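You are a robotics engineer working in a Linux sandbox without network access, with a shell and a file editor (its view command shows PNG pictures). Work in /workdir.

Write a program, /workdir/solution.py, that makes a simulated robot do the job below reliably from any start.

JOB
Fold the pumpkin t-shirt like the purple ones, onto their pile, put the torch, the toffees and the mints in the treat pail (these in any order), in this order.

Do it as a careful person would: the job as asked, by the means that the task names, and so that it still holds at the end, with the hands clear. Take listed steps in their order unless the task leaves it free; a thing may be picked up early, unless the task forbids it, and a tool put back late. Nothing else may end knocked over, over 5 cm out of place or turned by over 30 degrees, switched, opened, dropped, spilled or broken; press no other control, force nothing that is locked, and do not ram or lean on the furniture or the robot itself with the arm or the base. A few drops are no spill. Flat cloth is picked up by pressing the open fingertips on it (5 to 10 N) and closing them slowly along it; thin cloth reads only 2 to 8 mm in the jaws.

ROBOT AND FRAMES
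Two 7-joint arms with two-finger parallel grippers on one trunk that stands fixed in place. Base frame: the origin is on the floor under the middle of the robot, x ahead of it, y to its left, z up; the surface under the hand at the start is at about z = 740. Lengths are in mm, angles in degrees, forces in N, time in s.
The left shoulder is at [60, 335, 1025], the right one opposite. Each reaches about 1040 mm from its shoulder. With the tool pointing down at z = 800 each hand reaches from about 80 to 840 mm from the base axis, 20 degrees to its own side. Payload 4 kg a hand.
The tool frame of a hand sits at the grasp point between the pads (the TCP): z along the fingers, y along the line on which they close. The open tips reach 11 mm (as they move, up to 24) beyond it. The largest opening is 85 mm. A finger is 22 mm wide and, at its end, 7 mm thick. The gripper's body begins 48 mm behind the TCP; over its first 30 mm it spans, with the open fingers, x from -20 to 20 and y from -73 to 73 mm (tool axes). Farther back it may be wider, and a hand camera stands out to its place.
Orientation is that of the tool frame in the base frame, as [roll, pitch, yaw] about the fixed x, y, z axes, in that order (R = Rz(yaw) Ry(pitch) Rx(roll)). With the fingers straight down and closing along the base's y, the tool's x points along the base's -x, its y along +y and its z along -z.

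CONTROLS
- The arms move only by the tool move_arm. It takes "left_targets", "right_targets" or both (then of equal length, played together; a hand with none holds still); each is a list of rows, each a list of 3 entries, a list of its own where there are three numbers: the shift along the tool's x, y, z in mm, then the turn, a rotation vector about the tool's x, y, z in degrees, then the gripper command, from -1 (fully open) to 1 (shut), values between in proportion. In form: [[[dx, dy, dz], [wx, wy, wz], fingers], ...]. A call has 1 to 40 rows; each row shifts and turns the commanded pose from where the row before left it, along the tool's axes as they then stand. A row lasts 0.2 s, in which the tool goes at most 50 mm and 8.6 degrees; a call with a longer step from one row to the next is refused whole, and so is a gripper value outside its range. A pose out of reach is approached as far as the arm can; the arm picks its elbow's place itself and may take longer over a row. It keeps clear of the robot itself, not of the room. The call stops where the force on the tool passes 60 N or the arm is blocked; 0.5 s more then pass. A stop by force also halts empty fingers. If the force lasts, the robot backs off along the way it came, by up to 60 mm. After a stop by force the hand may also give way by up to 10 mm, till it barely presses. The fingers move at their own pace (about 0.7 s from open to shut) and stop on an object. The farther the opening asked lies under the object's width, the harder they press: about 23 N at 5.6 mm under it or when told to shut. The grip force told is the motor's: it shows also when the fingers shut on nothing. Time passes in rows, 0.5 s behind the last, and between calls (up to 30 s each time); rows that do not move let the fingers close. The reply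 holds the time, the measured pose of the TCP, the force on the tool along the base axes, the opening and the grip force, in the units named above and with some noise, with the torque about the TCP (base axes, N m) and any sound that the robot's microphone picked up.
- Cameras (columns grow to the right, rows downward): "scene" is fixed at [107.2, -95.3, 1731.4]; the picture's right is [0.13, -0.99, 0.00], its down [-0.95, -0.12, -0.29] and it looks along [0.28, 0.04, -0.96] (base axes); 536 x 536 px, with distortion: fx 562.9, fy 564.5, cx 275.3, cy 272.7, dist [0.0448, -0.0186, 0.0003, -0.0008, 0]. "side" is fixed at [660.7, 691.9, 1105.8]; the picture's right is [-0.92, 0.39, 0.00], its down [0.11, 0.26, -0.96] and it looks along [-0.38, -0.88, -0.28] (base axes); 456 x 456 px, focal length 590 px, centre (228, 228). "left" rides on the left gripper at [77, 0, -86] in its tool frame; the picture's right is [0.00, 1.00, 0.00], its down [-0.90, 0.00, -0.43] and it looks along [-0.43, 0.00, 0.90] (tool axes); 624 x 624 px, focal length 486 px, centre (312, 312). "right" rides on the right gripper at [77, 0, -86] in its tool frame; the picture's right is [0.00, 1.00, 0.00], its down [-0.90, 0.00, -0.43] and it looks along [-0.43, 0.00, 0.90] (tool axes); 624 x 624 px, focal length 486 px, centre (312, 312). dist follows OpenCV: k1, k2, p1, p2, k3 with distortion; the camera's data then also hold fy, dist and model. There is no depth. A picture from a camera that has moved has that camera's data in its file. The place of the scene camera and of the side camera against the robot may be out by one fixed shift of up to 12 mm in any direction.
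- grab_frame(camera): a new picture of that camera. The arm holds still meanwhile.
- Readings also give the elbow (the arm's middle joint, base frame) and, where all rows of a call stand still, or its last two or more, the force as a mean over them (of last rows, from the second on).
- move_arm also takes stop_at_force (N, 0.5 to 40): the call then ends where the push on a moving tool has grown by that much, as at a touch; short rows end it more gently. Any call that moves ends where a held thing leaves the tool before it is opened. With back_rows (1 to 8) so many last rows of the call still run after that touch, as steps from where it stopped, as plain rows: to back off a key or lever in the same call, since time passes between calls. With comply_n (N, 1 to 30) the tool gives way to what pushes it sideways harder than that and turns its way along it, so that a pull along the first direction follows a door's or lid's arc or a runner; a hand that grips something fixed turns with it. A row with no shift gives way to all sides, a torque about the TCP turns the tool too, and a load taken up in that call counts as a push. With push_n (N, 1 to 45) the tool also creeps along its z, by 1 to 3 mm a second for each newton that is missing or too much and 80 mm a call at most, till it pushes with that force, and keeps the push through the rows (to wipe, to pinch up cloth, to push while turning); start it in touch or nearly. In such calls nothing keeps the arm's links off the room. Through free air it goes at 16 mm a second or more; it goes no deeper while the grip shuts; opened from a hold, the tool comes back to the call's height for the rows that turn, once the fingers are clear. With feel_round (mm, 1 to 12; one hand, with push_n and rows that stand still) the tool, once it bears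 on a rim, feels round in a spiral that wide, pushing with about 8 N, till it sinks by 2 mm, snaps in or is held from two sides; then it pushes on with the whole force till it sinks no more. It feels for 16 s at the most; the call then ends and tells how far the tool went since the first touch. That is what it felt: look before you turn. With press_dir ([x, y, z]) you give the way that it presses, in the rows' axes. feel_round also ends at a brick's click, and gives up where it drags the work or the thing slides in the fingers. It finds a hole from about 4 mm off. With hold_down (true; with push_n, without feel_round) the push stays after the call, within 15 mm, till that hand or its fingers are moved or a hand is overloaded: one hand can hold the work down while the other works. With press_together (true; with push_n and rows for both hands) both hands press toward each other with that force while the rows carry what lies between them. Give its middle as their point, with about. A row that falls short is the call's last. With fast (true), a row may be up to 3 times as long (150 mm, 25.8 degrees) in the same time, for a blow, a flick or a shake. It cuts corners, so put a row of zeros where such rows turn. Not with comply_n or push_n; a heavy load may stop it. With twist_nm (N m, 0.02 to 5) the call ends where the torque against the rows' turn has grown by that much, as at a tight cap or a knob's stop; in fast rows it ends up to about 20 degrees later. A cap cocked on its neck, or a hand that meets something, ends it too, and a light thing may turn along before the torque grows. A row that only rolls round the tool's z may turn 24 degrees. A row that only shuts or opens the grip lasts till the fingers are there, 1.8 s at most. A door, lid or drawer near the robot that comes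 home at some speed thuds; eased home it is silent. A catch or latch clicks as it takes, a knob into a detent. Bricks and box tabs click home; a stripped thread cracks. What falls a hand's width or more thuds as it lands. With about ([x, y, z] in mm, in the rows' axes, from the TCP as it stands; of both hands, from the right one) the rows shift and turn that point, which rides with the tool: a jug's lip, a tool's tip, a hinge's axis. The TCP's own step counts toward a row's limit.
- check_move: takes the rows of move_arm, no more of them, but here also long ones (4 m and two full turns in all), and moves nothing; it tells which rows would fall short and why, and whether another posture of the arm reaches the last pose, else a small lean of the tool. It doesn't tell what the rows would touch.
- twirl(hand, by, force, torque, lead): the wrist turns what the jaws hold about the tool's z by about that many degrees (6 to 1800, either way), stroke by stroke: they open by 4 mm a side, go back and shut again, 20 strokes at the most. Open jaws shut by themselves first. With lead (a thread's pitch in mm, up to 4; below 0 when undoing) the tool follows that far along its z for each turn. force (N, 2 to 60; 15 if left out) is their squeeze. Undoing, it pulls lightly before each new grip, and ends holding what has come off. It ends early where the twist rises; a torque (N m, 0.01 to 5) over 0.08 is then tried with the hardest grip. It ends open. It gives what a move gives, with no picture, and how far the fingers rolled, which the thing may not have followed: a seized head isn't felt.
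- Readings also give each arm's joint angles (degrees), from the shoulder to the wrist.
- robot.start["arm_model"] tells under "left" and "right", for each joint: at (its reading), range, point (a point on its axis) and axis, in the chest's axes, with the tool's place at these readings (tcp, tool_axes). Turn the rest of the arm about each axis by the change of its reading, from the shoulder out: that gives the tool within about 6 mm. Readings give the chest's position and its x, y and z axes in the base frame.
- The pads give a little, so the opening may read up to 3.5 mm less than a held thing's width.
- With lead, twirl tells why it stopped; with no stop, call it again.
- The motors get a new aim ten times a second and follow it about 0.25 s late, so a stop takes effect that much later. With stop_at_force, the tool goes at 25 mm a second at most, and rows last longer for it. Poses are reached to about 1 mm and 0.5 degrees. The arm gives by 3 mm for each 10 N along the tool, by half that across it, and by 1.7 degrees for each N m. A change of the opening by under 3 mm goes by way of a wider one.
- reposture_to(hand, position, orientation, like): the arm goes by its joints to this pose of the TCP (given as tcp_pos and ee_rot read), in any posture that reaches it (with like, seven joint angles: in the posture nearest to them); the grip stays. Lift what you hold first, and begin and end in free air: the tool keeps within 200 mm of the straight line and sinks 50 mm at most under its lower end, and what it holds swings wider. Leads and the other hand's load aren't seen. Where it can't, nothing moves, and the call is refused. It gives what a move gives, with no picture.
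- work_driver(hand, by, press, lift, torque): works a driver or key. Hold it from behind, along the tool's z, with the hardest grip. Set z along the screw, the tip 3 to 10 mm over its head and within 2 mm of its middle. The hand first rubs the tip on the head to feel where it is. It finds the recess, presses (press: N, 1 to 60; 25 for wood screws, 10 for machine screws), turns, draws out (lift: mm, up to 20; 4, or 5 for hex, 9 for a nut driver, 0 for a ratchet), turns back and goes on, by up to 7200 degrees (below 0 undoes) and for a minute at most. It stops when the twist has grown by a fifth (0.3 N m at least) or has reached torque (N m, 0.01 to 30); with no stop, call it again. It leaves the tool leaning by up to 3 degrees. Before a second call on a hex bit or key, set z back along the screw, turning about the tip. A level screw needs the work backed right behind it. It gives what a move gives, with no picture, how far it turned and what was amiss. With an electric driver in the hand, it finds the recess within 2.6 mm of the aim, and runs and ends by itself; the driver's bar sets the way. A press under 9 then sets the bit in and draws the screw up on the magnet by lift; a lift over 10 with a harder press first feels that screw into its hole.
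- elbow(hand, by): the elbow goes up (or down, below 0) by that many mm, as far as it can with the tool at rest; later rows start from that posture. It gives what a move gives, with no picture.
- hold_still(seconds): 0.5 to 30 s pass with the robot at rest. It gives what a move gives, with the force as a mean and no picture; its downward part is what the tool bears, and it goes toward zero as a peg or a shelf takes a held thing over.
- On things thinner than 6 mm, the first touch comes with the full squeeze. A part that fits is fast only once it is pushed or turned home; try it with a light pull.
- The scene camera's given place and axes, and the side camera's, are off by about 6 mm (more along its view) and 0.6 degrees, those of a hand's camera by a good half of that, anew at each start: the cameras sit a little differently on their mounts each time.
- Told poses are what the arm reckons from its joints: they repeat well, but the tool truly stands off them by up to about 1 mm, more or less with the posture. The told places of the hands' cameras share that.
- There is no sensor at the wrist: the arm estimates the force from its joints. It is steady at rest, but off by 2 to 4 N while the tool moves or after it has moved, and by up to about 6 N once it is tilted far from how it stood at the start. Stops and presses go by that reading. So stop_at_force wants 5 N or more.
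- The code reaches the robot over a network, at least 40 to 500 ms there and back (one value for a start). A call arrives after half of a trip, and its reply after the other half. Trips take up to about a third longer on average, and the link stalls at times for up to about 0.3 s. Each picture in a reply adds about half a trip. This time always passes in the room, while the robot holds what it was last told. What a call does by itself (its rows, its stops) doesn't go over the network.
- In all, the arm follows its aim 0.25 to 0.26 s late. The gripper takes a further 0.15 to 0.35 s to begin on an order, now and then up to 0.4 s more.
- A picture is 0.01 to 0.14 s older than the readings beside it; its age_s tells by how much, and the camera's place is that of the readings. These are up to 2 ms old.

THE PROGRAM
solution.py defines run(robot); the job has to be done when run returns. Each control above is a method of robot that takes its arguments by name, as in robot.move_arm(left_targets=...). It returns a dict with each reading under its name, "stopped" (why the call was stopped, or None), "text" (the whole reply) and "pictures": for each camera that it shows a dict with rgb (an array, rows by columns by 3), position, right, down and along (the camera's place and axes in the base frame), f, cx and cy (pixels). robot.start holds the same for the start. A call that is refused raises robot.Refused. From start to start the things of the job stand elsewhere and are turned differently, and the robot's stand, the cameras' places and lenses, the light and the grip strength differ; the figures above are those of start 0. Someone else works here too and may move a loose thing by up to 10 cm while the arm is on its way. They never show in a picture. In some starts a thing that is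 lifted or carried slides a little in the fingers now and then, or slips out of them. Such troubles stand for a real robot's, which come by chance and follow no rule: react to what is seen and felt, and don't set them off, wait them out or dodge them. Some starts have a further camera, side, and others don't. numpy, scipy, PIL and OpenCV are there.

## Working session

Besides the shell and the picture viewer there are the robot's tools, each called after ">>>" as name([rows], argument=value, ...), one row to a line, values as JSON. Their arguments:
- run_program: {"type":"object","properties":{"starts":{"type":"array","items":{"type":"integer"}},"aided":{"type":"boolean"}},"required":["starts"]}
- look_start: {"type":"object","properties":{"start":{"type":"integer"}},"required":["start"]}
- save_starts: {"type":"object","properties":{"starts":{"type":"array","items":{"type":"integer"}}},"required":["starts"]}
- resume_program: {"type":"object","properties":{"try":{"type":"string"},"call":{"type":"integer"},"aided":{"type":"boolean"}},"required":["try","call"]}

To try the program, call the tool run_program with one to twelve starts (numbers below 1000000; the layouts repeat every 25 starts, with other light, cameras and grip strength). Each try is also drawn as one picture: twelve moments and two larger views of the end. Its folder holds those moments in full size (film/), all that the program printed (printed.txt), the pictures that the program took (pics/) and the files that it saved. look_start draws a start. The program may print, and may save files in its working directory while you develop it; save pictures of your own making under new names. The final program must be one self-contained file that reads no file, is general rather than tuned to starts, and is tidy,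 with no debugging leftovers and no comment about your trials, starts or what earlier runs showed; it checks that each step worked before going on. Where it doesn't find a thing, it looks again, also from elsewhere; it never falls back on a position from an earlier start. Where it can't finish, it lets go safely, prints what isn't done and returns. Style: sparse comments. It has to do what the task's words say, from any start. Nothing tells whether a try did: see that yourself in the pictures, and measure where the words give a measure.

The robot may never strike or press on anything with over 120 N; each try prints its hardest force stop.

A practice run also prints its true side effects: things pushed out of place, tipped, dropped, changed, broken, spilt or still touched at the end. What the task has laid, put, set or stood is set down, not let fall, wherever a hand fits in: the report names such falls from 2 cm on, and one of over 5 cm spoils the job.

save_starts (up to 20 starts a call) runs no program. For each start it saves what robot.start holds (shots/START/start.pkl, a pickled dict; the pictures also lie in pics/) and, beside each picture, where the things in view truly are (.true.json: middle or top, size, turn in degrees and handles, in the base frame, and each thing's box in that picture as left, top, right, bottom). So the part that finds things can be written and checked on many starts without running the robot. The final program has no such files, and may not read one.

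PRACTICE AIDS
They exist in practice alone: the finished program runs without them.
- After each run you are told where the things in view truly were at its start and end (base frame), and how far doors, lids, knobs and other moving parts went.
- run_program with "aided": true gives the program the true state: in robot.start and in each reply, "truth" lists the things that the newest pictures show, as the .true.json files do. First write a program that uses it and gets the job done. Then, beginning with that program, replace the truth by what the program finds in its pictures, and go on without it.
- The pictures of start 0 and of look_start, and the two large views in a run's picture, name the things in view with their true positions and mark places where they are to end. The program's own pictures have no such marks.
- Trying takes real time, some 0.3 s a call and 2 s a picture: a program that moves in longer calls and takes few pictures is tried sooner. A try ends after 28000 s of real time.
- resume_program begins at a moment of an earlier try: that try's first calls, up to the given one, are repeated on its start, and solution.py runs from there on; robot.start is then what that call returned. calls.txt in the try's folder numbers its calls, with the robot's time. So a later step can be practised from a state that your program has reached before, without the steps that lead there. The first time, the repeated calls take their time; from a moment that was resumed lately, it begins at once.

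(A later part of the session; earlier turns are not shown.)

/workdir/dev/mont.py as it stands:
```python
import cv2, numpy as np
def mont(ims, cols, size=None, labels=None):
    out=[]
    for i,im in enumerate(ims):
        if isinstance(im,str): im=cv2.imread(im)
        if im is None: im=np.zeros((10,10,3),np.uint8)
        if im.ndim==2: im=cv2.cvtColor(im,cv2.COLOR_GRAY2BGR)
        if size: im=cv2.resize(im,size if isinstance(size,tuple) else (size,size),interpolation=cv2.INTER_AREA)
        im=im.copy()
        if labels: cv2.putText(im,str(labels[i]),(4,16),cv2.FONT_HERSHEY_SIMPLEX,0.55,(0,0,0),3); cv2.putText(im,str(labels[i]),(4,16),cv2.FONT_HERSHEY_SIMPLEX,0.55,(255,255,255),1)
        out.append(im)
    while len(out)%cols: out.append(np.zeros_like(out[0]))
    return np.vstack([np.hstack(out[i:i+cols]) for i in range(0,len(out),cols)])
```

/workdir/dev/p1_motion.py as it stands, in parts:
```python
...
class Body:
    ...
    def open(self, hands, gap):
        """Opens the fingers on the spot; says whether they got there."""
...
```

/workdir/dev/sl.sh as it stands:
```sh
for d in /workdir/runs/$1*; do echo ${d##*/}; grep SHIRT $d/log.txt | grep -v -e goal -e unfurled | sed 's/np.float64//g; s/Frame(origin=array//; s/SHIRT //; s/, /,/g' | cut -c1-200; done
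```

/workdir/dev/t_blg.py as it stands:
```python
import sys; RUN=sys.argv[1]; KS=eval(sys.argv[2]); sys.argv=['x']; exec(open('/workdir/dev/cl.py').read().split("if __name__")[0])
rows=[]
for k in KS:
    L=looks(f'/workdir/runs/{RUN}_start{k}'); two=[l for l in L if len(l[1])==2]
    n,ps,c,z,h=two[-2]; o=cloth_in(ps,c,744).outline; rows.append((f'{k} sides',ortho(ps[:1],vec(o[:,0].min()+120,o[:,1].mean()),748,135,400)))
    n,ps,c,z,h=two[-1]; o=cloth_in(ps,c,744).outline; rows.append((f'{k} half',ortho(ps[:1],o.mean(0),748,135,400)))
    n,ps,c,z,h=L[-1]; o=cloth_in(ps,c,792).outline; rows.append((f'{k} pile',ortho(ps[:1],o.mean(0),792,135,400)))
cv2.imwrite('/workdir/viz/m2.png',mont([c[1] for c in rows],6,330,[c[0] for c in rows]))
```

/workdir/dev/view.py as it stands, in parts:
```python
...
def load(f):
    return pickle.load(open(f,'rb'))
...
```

View /workdir/viz/m.png

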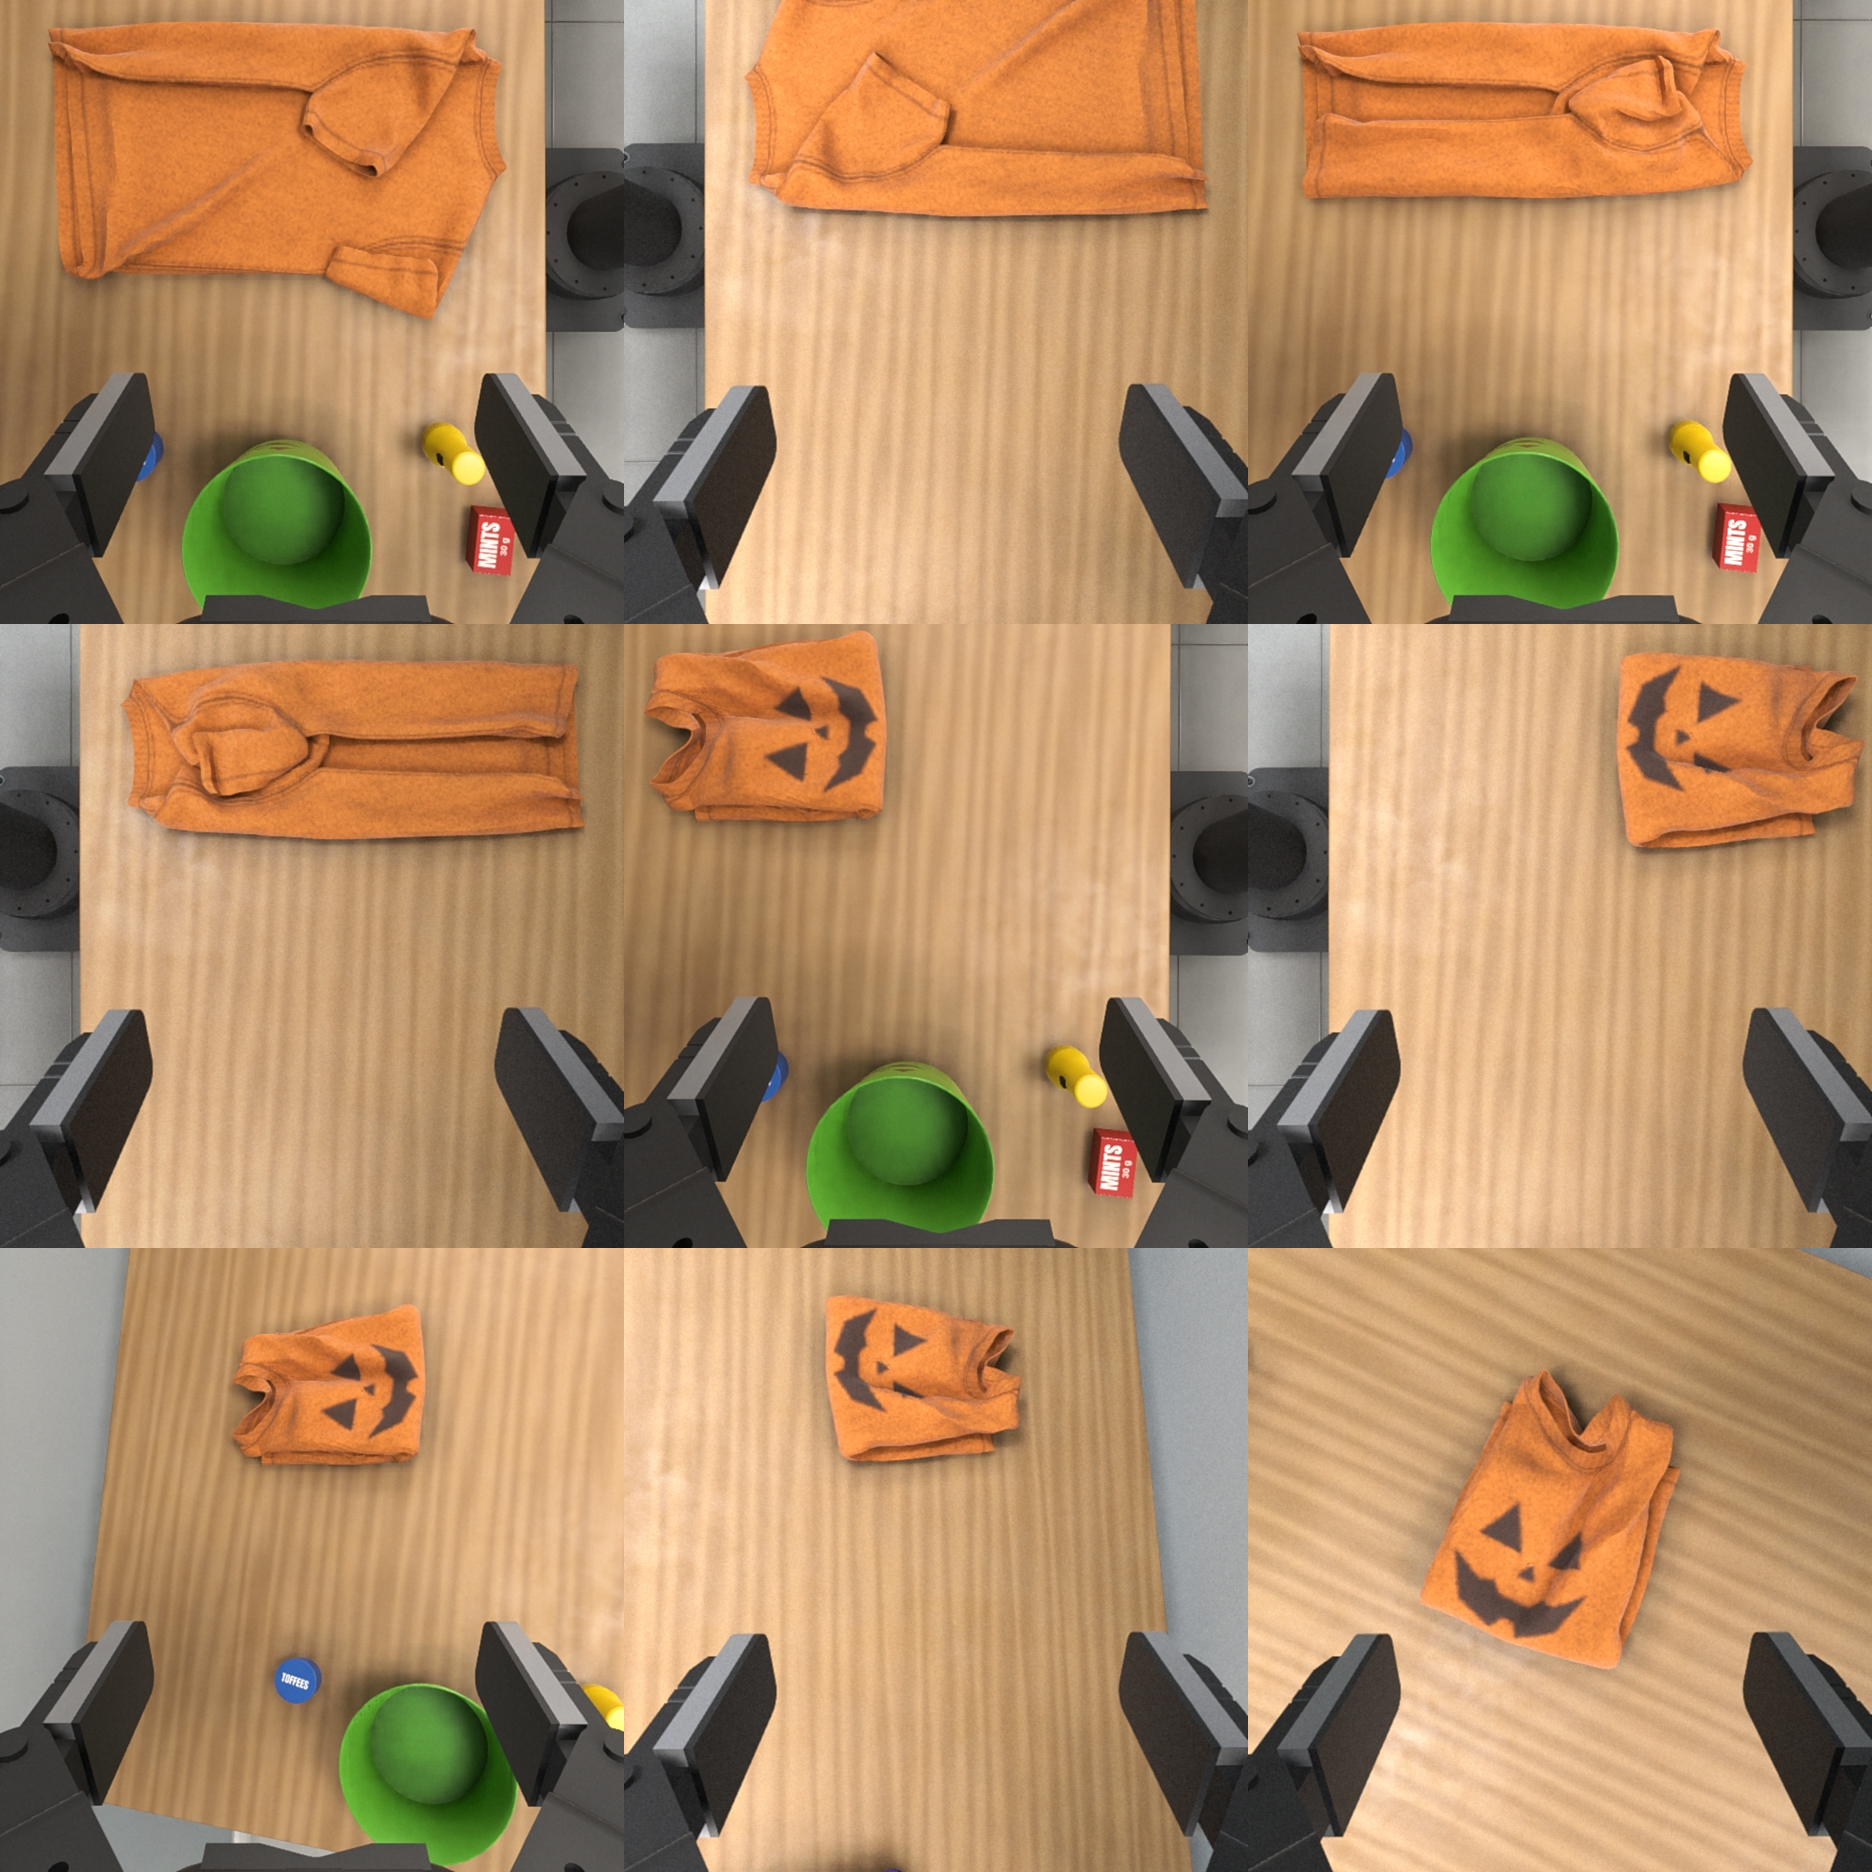

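```bash
cd /workdir; for r in runs/030_start*; do echo $r; grep -E '^#[0-9]+ .*(pinch<fold_half|\] fold_half)' $r/log.txt | sed -E 's/ j\[[^]]*\]//g' | cut -c1-220; done; sh dev/sl.sh 030 | grep -E 'sides|one|start|==' | cut -c1-200; python3 dev/t_blg.py 030 "(2146,2131,2143,2134,2128,2130,2133,2136,2137,2141,2145,2147)"
```

```text
runs/030_start2128
#118 [256.9 1311s] travel<pinch<fold_half l:[386,210,910] y-98 l[-4,-27] F[1.9,-0.3,-2.3] g45.1 r:[388,90,910] y103 l[-6,26] F[-1.1,0.5,-2.0] g45.4 
#119 [259.8 1338s] pinch<fold_half<fold l:[387,210,748] y-98 l[-4,-27] F[2.6,-0.6,9.4] g3.5 r:[391,92,747] y103 l[-5,27] F[-0.3,2.0,6.6] g2.9 
#120 [264.2 1395s] fold_half<fold l:[773,228,764] y-98 l[1,-27] F[1.5,-0.9,-0.1] g3.5 r:[784,104,766] y102 l[14,27] F[0.3,2.0,2.2] g2.9 
runs/030_start2130
#139 [301.4 1349s] travel<pinch<fold_half l:[481,-110,909] y-100 l[-4,-26] F[-0.2,0.2,0.3] g45.6 r:[493,-220,909] y100 l[-5,27] F[1.9,-0.4,1.1] g45.6 
#140 [304.8 1377s] pinch<fold_half<fold l:[482,-112,747] y-100 l[-4,-27] F[0.9,0.1,5.7] g2.4 r:[498,-218,748] y100 l[-4,27] F[3.3,0.0,15.1] g10.8 
#141 [308.9 1459s] fold_half<fold l:[884,-102,767] y-100 l[36,-27] F[-0.7,1.5,1.0] g2.1 r:[872,-215,763] y100 l[20,27] F[1.0,1.1,0.5] g3.6 
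runs/030_start2131
#73 [161.1 828s] travel<pinch<fold_half l:[361,103,911] y-99 l[-4,-27] F[-1.2,2.1,-1.2] g45.2 r:[383,-14,910] y101 l[-5,26] F[-0.7,-0.7,-0.4] g44.8 
#74 [164.0 856s] pinch<fold_half<fold l:[363,102,747] y-99 l[-4,-27] F[2.6,-0.6,6.1] g2.4 r:[384,-12,748] y101 l[-5,27] F[0.7,0.3,10.6] g1.6 
#75 [164.8 867s] pinch<fold_half<fold r:[382,-15,753] y101 l[-6,27] F[-0.9,-0.8,-0.9] g1.6 
#76 [166.9 892s] open<pinch<fold_half r:[382,-14,754] y101 l[-6,27] F[0.1,-0.6,-1.5] g44.8 
#78 [170.8 931s] release<pinch<fold_half l:[362,102,825] y-99 l[-4,-27] F[-0.9,0.7,-0.5] g44.8 r:[383,-14,835] y101 l[-5,27] F[-1.2,-0.6,-1.5] g45.2 
#83 [176.7 942s] travel<pinch<fold_half l:[356,108,911] y-99 l[-4,-27] F[-1.4,-0.1,1.8] g48.4 r:[382,-16,910] y101 l[-5,26] F[-0.5,-1.1,-0.5] g48.4 
#84 [179.7 965s] pinch<fold_half<fold l:[358,107,748] y-99 l[-4,-27] F[-0.4,0.4,6.5] g2.0 r:[383,-15,748] y101 l[-5,27] F[0.8,-0.5,7.4] g3.2 
#85 [184.1 1021s] fold_half<fold l:[752,133,762] y-99 l[-2,-27] F[-1.0,-0.8,1.2] g2.0 r:[730,3,762] y101 l[0,27] F[-0.8,0.9,1.0] g3.2 
runs/030_start2133
#105 [240.4 977s] travel<pinch<fold_half l:[376,38,909] y-98 l[-4,-27] F[2.5,0.2,1.8] g45.3 r:[395,-75,911] y102 l[-5,26] F[0.1,1.9,-0.6] g45.5 
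#106 [243.7 1000s] pinch<fold_half<fold l:[380,36,748] y-99 l[-3,-27] F[3.4,-0.1,13.6] g3.2 r:[396,-74,748] y102 l[-5,27] F[1.2,2.1,8.2] g2.8 
#107 [248.4 1071s] fold_half<fold l:[785,57,762] y-98 l[6,-27] F[0.9,0.0,-0.6] g2.8 r:[773,-60,762] y102 l[5,27] F[0.6,-1.0,0.9] g2.8 
runs/030_start2134
#202 [425.4 2249s] travel<pinch<fold_half l:[419,29,911] y-98 l[-4,-27] F[1.2,3.5,-0.3] g45.6 r:[453,-85,910] y103 l[-6,26] F[2.3,-3.2,-1.7] g45.3 
#203 [428.5 2269s] pinch<fold_half<fold l:[421,28,747] y-98 l[-4,-27] F[2.8,4.6,5.7] g2.1 r:[454,-84,747] y103 l[-6,27] F[0.9,-2.3,1.9] g3.3 
#204 [433.1 2324s] fold_half<fold l:[830,52,764] y-98 l[14,-26] F[-0.4,0.8,1.4] g2.1 r:[809,-65,763] y103 l[9,27] F[0.0,-2.1,1.0] g3.3 
runs/030_start2136
#127 [254.5 1026s] travel<pinch<fold_half l:[386,-5,910] y-98 l[-4,-27] F[0.8,1.4,2.4] g44.8 r:[388,-130,909] y102 l[-6,26] F[-1.5,-1.4,0.7] g45.1 
#128 [257.4 1049s] pinch<fold_half<fold l:[388,-6,747] y-98 l[-4,-27] F[1.8,1.1,8.4] g2.2 r:[392,-129,748] y102 l[-5,27] F[1.7,1.4,12.8] g3.0 
#129 [261.4 1109s] fold_half<fold l:[762,12,764] y-98 l[4,-27] F[-0.6,1.8,1.3] g2.2 r:[772,-119,764] y102 l[2,27] F[0.2,0.8,2.5] g3.0 
runs/030_start2137
#91 [200.0 1139s] travel<pinch<fold_half l:[378,-50,909] y-98 l[-4,-27] F[-0.1,0.8,-4.8] g44.8 r:[388,-168,908] y102 l[-5,26] F[-0.4,0.9,0.1] g45.6 
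#92 [203.4 1174s] pinch<fold_half<fold l:[381,-51,748] y-98 l[-3,-27] F[0.7,1.6,7.1] g2.8 r:[394,-166,747] y102 l[-4,27] F[3.2,2.2,16.5] g9.2 
#93 [207.5 1247s] fold_half<fold l:[762,-31,762] y-98 l[6,-26] F[0.0,-0.8,-1.9] g2.8 r:[762,-157,761] y102 l[0,27] F[0.9,1.6,1.3] g3.6 
runs/030_start2141
#113 [236.3 963s] travel<pinch<fold_half l:[434,182,911] y-103 l[-6,-26] F[0.1,-1.2,-0.3] g44.9 r:[429,58,910] y97 l[-3,27] F[-0.6,0.0,1.2] g44.9 
#114 [239.7 992s] pinch<fold_half<fold l:[435,181,747] y-103 l[-6,-26] F[1.1,1.6,7.6] g2.9 r:[431,58,748] y98 l[-3,27] F[0.7,0.8,9.4] g3.5 
#115 [244.5 1068s] fold_half<fold l:[818,176,762] y-103 l[9,-27] F[0.1,-1.0,1.4] g2.4 r:[812,47,762] y98 l[16,26] F[-0.3,-1.1,1.7] g3.3 
runs/030_start2143
#132 [293.3 1244s] travel<pinch<fold_half l:[477,46,910] y-100 l[-5,-27] F[1.5,2.1,0.1] g44.9 r:[493,-72,910] y100 l[-4,26] F[1.1,-2.0,-0.7] g44.9 
#133 [296.3 1269s] pinch<fold_half<fold l:[481,45,748] y-100 l[-4,-27] F[4.6,0.0,8.2] g2.0 r:[496,-71,747] y101 l[-4,27] F[2.5,-1.2,8.8] g3.2 
#134 [300.6 1330s] fold_half<fold l:[882,52,764] y-100 l[23,-27] F[-2.1,0.9,3.3] g2.0 r:[865,-70,766] y100 l[21,27] F[2.6,0.1,-0.1] g3.2 
runs/030_start2145
#91 [216.8 1158s] travel<pinch<fold_half l:[377,9,909] y-99 l[-4,-26] F[-1.9,0.5,0.7] g45.5 r:[379,-111,909] y100 l[-5,26] F[-1.1,-1.1,-1.6] g45.5 
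#92 [219.9 1191s] pinch<fold_half<fold l:[380,8,748] y-100 l[-4,-27] F[-0.9,0.6,13.1] g2.8 r:[380,-110,747] y101 l[-4,27] F[0.1,0.4,8.8] g3.2 
#93 [224.4 1283s] fold_half<fold l:[773,15,762] y-100 l[6,-26] F[-2.3,-0.7,2.3] g2.5 r:[771,-111,762] y100 l[3,26] F[-1.0,-0.1,0.8] g2.8 
runs/030_start2146
#113 [231.7 876s] travel<pinch<fold_half l:[484,40,910] y-98 l[-4,-27] F[-2.4,0.0,-0.4] g44.9 r:[507,-77,909] y102 l[-5,26] F[-0.1,0.9,-0.1] g44.9 
#114 [234.8 905s] pinch<fold_half<fold l:[486,40,748] y-98 l[-3,-27] F[-0.3,2.1,6.1] g2.0 r:[510,-76,747] y102 l[-5,27] F[1.0,1.1,8.5] g3.7 
#115 [239.7 972s] fold_half<fold l:[879,48,764] y-98 l[24,-26] F[-2.0,1.2,-0.1] g2.0 r:[864,-75,764] y102 l[19,27] F[-0.1,1.8,1.9] g3.7 
runs/030_start2147
#130 [251.4 1185s] travel<pinch<fold_half l:[392,69,909] y-102 l[-5,-26] F[0.2,1.1,-1.2] g44.8 r:[379,-57,907] y98 l[-4,26] F[0.6,-1.1,-1.3] g45.2 
#131 [254.5 1219s] pinch<fold_half<fold l:[395,68,748] y-102 l[-5,-26] F[1.7,0.3,11.3] g4.0 r:[383,-56,747] y98 l[-3,27] F[1.9,-0.6,12.0] g2.0 
#132 [259.0 1299s] fold_half<fold l:[761,62,762] y-102 l[2,-27] F[0.7,-0.4,-1.0] g3.6 r:[769,-71,761] y98 l[4,26] F[-0.3,0.5,-0.4] g2.0 
030_start2128
one [80. 84.] [357. 149.] a2.2 L3..454 W199,-91 [[133,197,176,153,150,147],[-78,-82,-86,-88,-89,-90]]
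sides [357. 149.] a2.2 L9..460 W85,-85 [[72,83,84,85,85,80],[-75,-79,-84,-84,-84,-82]]
packet [702. 157.] a2.4 213x184 f0.91 purple 0 None
packet [552. 149.] a-5.3 208x181 f0.91 purple 0 None
030_start2130
one [73. 77.] [ 460. -154.] a0.3 L-1..451 W203,-98 [[140,202,177,152,148,145],[-82,-87,-92,-95,-97,-91]]
sides [ 460. -154.] a0.3 L4..455 W74,-96 [[56,64,66,70,72,74],[-83,-88,-94,-96,-94,-83]]
packet [ 810. -155.] a5.5 227x187 f0.86 purple 0 None
packet [ 660. -153.] a-1.3 222x184 f0.88 purple 0 None
030_start2131
one [78. 77.] [347.  54.] a1.0 L4..451 W197,-95 [[146,194,171,154,150,147],[-86,-90,-90,-95,-93,-90]]
sides [347.  54.] a1.0 L2..454 W79,-92 [[66,71,72,73,75,78],[-85,-88,-88,-92,-87,-82]]
sides [347.  54.] a1.0 L-5..439 W84,-90 [[69,73,74,77,80,83],[-89,-88,-87,-88,-83,-76]]
packet [672.  52.] a1.8 207x173 f0.88 purple 0 None
packet [557.  53.] a0.0 207x169 f0.90 purple 0 None
030_start2133
one [77. 79.] [358. -10.] a2.0 L1..454 W216,-94 [[140,197,204,155,153,153],[-84,-88,-88,-92,-92,-93]]
sides [358. -10.] a2.0 L5..457 W76,-89 [[63,66,67,70,71,75],[-83,-87,-87,-89,-88,-85]]
packet [713.   1.] a4.3 229x175 f0.89 purple 0 None
packet [448.   4.] a2.2 227x173 f0.89 purple 0 None
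030_start2134
one [73. 74.] [412.  -9.] a2.1 L1..450 W194,-99 [[142,191,167,147,145,144],[-81,-88,-95,-98,-99,-96]]
sides [412.  -9.] a2.1 L-1..454 W65,-95 [[46,54,57,59,61,62],[-85,-91,-94,-95,-93,-88]]
packet [760. -11.] a3.2 229x177 f0.85 purple 0 None
packet [604. -12.] a-1.1 225x175 f0.84 purple 0 None
030_start2136
one [77. 84.] [354. -72.] a2.2 L3..455 W238,-94 [[125,211,224,150,143,136],[-77,-84,-84,-86,-88,-93]]
sides [354. -72.] a2.2 L6..458 W86,-86 [[85,85,83,83,81,78],[-76,-83,-83,-84,-84,-86]]
packet [703. -59.] a0.0 231x187 f0.90 purple 0 None
packet [455. -63.] a-0.6 227x185 f0.90 purple 0 None
030_start2137
one [76. 81.] [ 345. -107.] a2.0 L4..456 W237,-95 [[135,224,223,152,147,144],[-84,-87,-88,-90,-91,-94]]
sides [ 345. -107.] a2.0 L11..460 W79,-90 [[67,79,76,76,74,73],[-81,-86,-88,-90,-90,-86]]
packet [701. -97.] a1.7 231x181 f0.86 purple 0 None
packet [497. -97.] a0.0 225x180 f0.87 purple 0 None
030_start2141
one [79. 77.] [402. 125.] a-2.6 L4..452 W234,-92 [[127,221,212,153,152,146],[-84,-90,-90,-91,-91,-91]]
sides [402. 125.] a-2.6 L5..455 W85,-90 [[76,82,80,82,85,79],[-85,-90,-88,-89,-88,-83]]
packet [751. 107.] a-2.8 228x191 f0.91 purple 0 None
packet [600. 103.] a-1.2 225x191 f0.91 purple 0 None
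030_start2143
one [78. 79.] [457.  -4.] a-0.3 L2..453 W197,-93 [[137,195,169,151,150,146],[-84,-88,-90,-91,-90,-92]]
sides [457.  -4.] a-0.3 L3..457 W76,-89 [[71,74,73,75,75,75],[-84,-87,-89,-89,-87,-86]]
packet [811. -12.] a1.5 233x180 f0.88 purple 0 None
packet [652. -12.] a0.0 231x179 f0.88 purple 0 None
030_start2145
one [78. 80.] [350. -50.] a0.5 L5..455 W241,-93 [[137,221,219,155,152,145],[-79,-85,-88,-89,-91,-92]]
sides [350. -50.] a0.5 L8..461 W82,-86 [[76,81,79,82,82,78],[-75,-82,-86,-86,-86,-84]]
packet [715. -51.] a-1.7 234x182 f0.91 purple 0 None
packet [508. -53.] a0.0 233x178 f0.91 purple 0 None
030_start2146
one [73. 79.] [460. -13.] a1.8 L3..454 W200,-100 [[143,195,168,150,148,147],[-82,-87,-91,-97,-98,-99]]
sides [460. -13.] a1.8 L4..454 W77,-97 [[70,75,76,76,72,70],[-81,-86,-92,-97,-96,-95]]
packet [816. -20.] a1.0 232x181 f0.87 purple 0 None
packet [652. -21.] a0.0 230x181 f0.86 purple 0 None
030_start2147
one [85. 88.] [346.  -0.] a-1.8 L6..461 W200,-87 [[128,199,172,150,147,143],[-77,-80,-81,-84,-85,-85]]
sides [346.  -0.] a-1.8 L13..462 W94,-82 [[85,92,92,93,92,84],[-73,-78,-79,-81,-80,-78]]
packet [700.  -5.] a-2.6 221x186 f0.92 purple 0 None
packet [552.  -9.] a-1.2 217x182 f0.92 purple 0 None
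```

View /workdir/viz/m2.png

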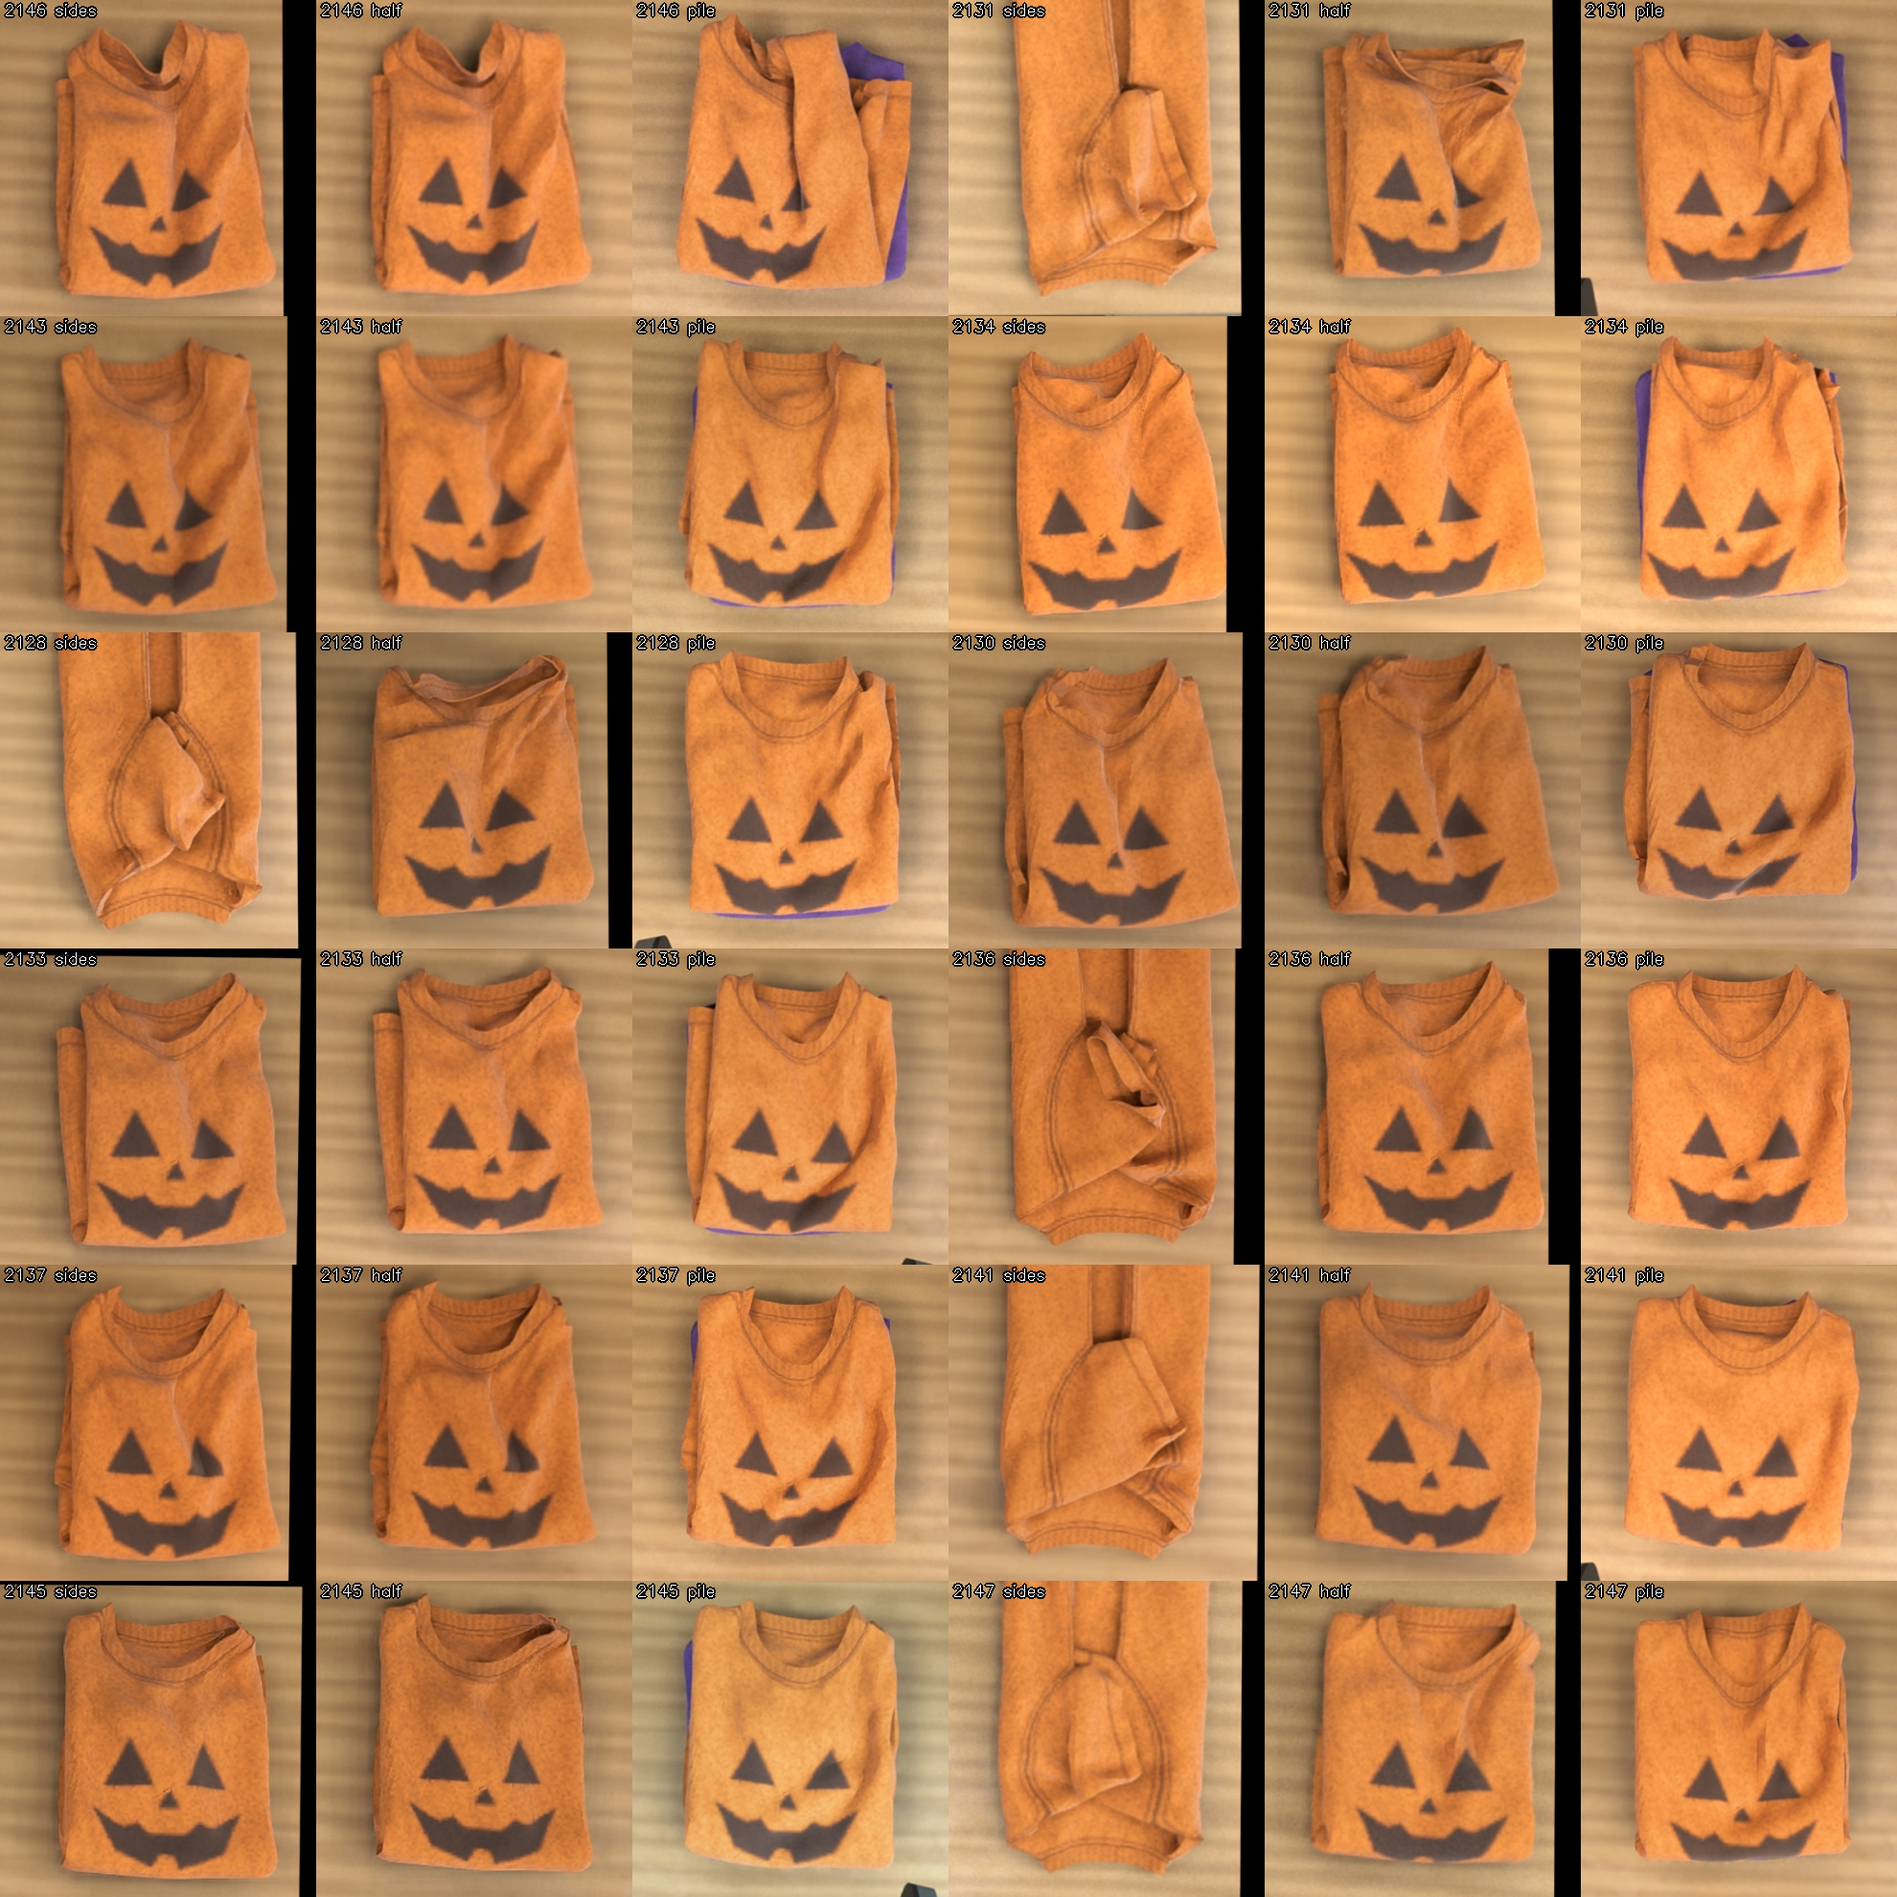

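```bash
cd /workdir; for r in runs/030_start*; do echo $r $(grep -B1 -E '^#[0-9]+ .*holds_both_halves<tow<pile_up r' $r/log.txt | grep -oE ' g[0-9.]+' | tr '\n' ' ') $(grep -A4 -E '^#[0-9]+ .*holds_both_halves<tow<pile_up r' $r/log.txt | grep -E 'tow<pile_up r' | tail -2| grep -oE ' g[0-9.]+' | tr '\n' ' '); done
python3 - <<'E'
import glob,pickle,cv2,sys,numpy as np
sys.path.insert(0,'/workdir/dev')
from mont import mont
ims=[];lab=[]
for r in sorted(glob.glob('/workdir/runs/030_start*')):
    for f in sorted(glob.glob(r+'/v*pkl')):
        d=pickle.load(open(f,'rb'))
        if d['who'].startswith('holds_both'):
            ims.append(d['pic']['rgb'][...,::-1].copy());lab.append(r[-4:])
cv2.imwrite('/workdir/viz/m.png',mont(ims,4,460,lab))
E
```

```text
runs/030_start2128 g6.7 g6.1 g6.4 g30.4
runs/030_start2130 g8.1 g6.9 g7.5 g30.9
runs/030_start2131 g8.0 g7.6 g7.6 g29.6
runs/030_start2133 g6.0 g5.5 g5.5 g29.7
runs/030_start2134 g7.2 g7.2 g7.2 g30.3
runs/030_start2136 g6.3 g5.2 g5.2 g30.0
runs/030_start2137 g7.6 g6.4 g6.4 g30.4
runs/030_start2141 g6.4 g4.8 g4.8 g29.9
runs/030_start2143 g6.5 g4.8 g4.8 g29.9
runs/030_start2145 g7.5 g6.8 g6.8 g30.0
runs/030_start2146 g4.4 g2.0 g2.0 g29.9
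runs/030_start2147 g7.2 g6.4 g6.4 g30.4
```

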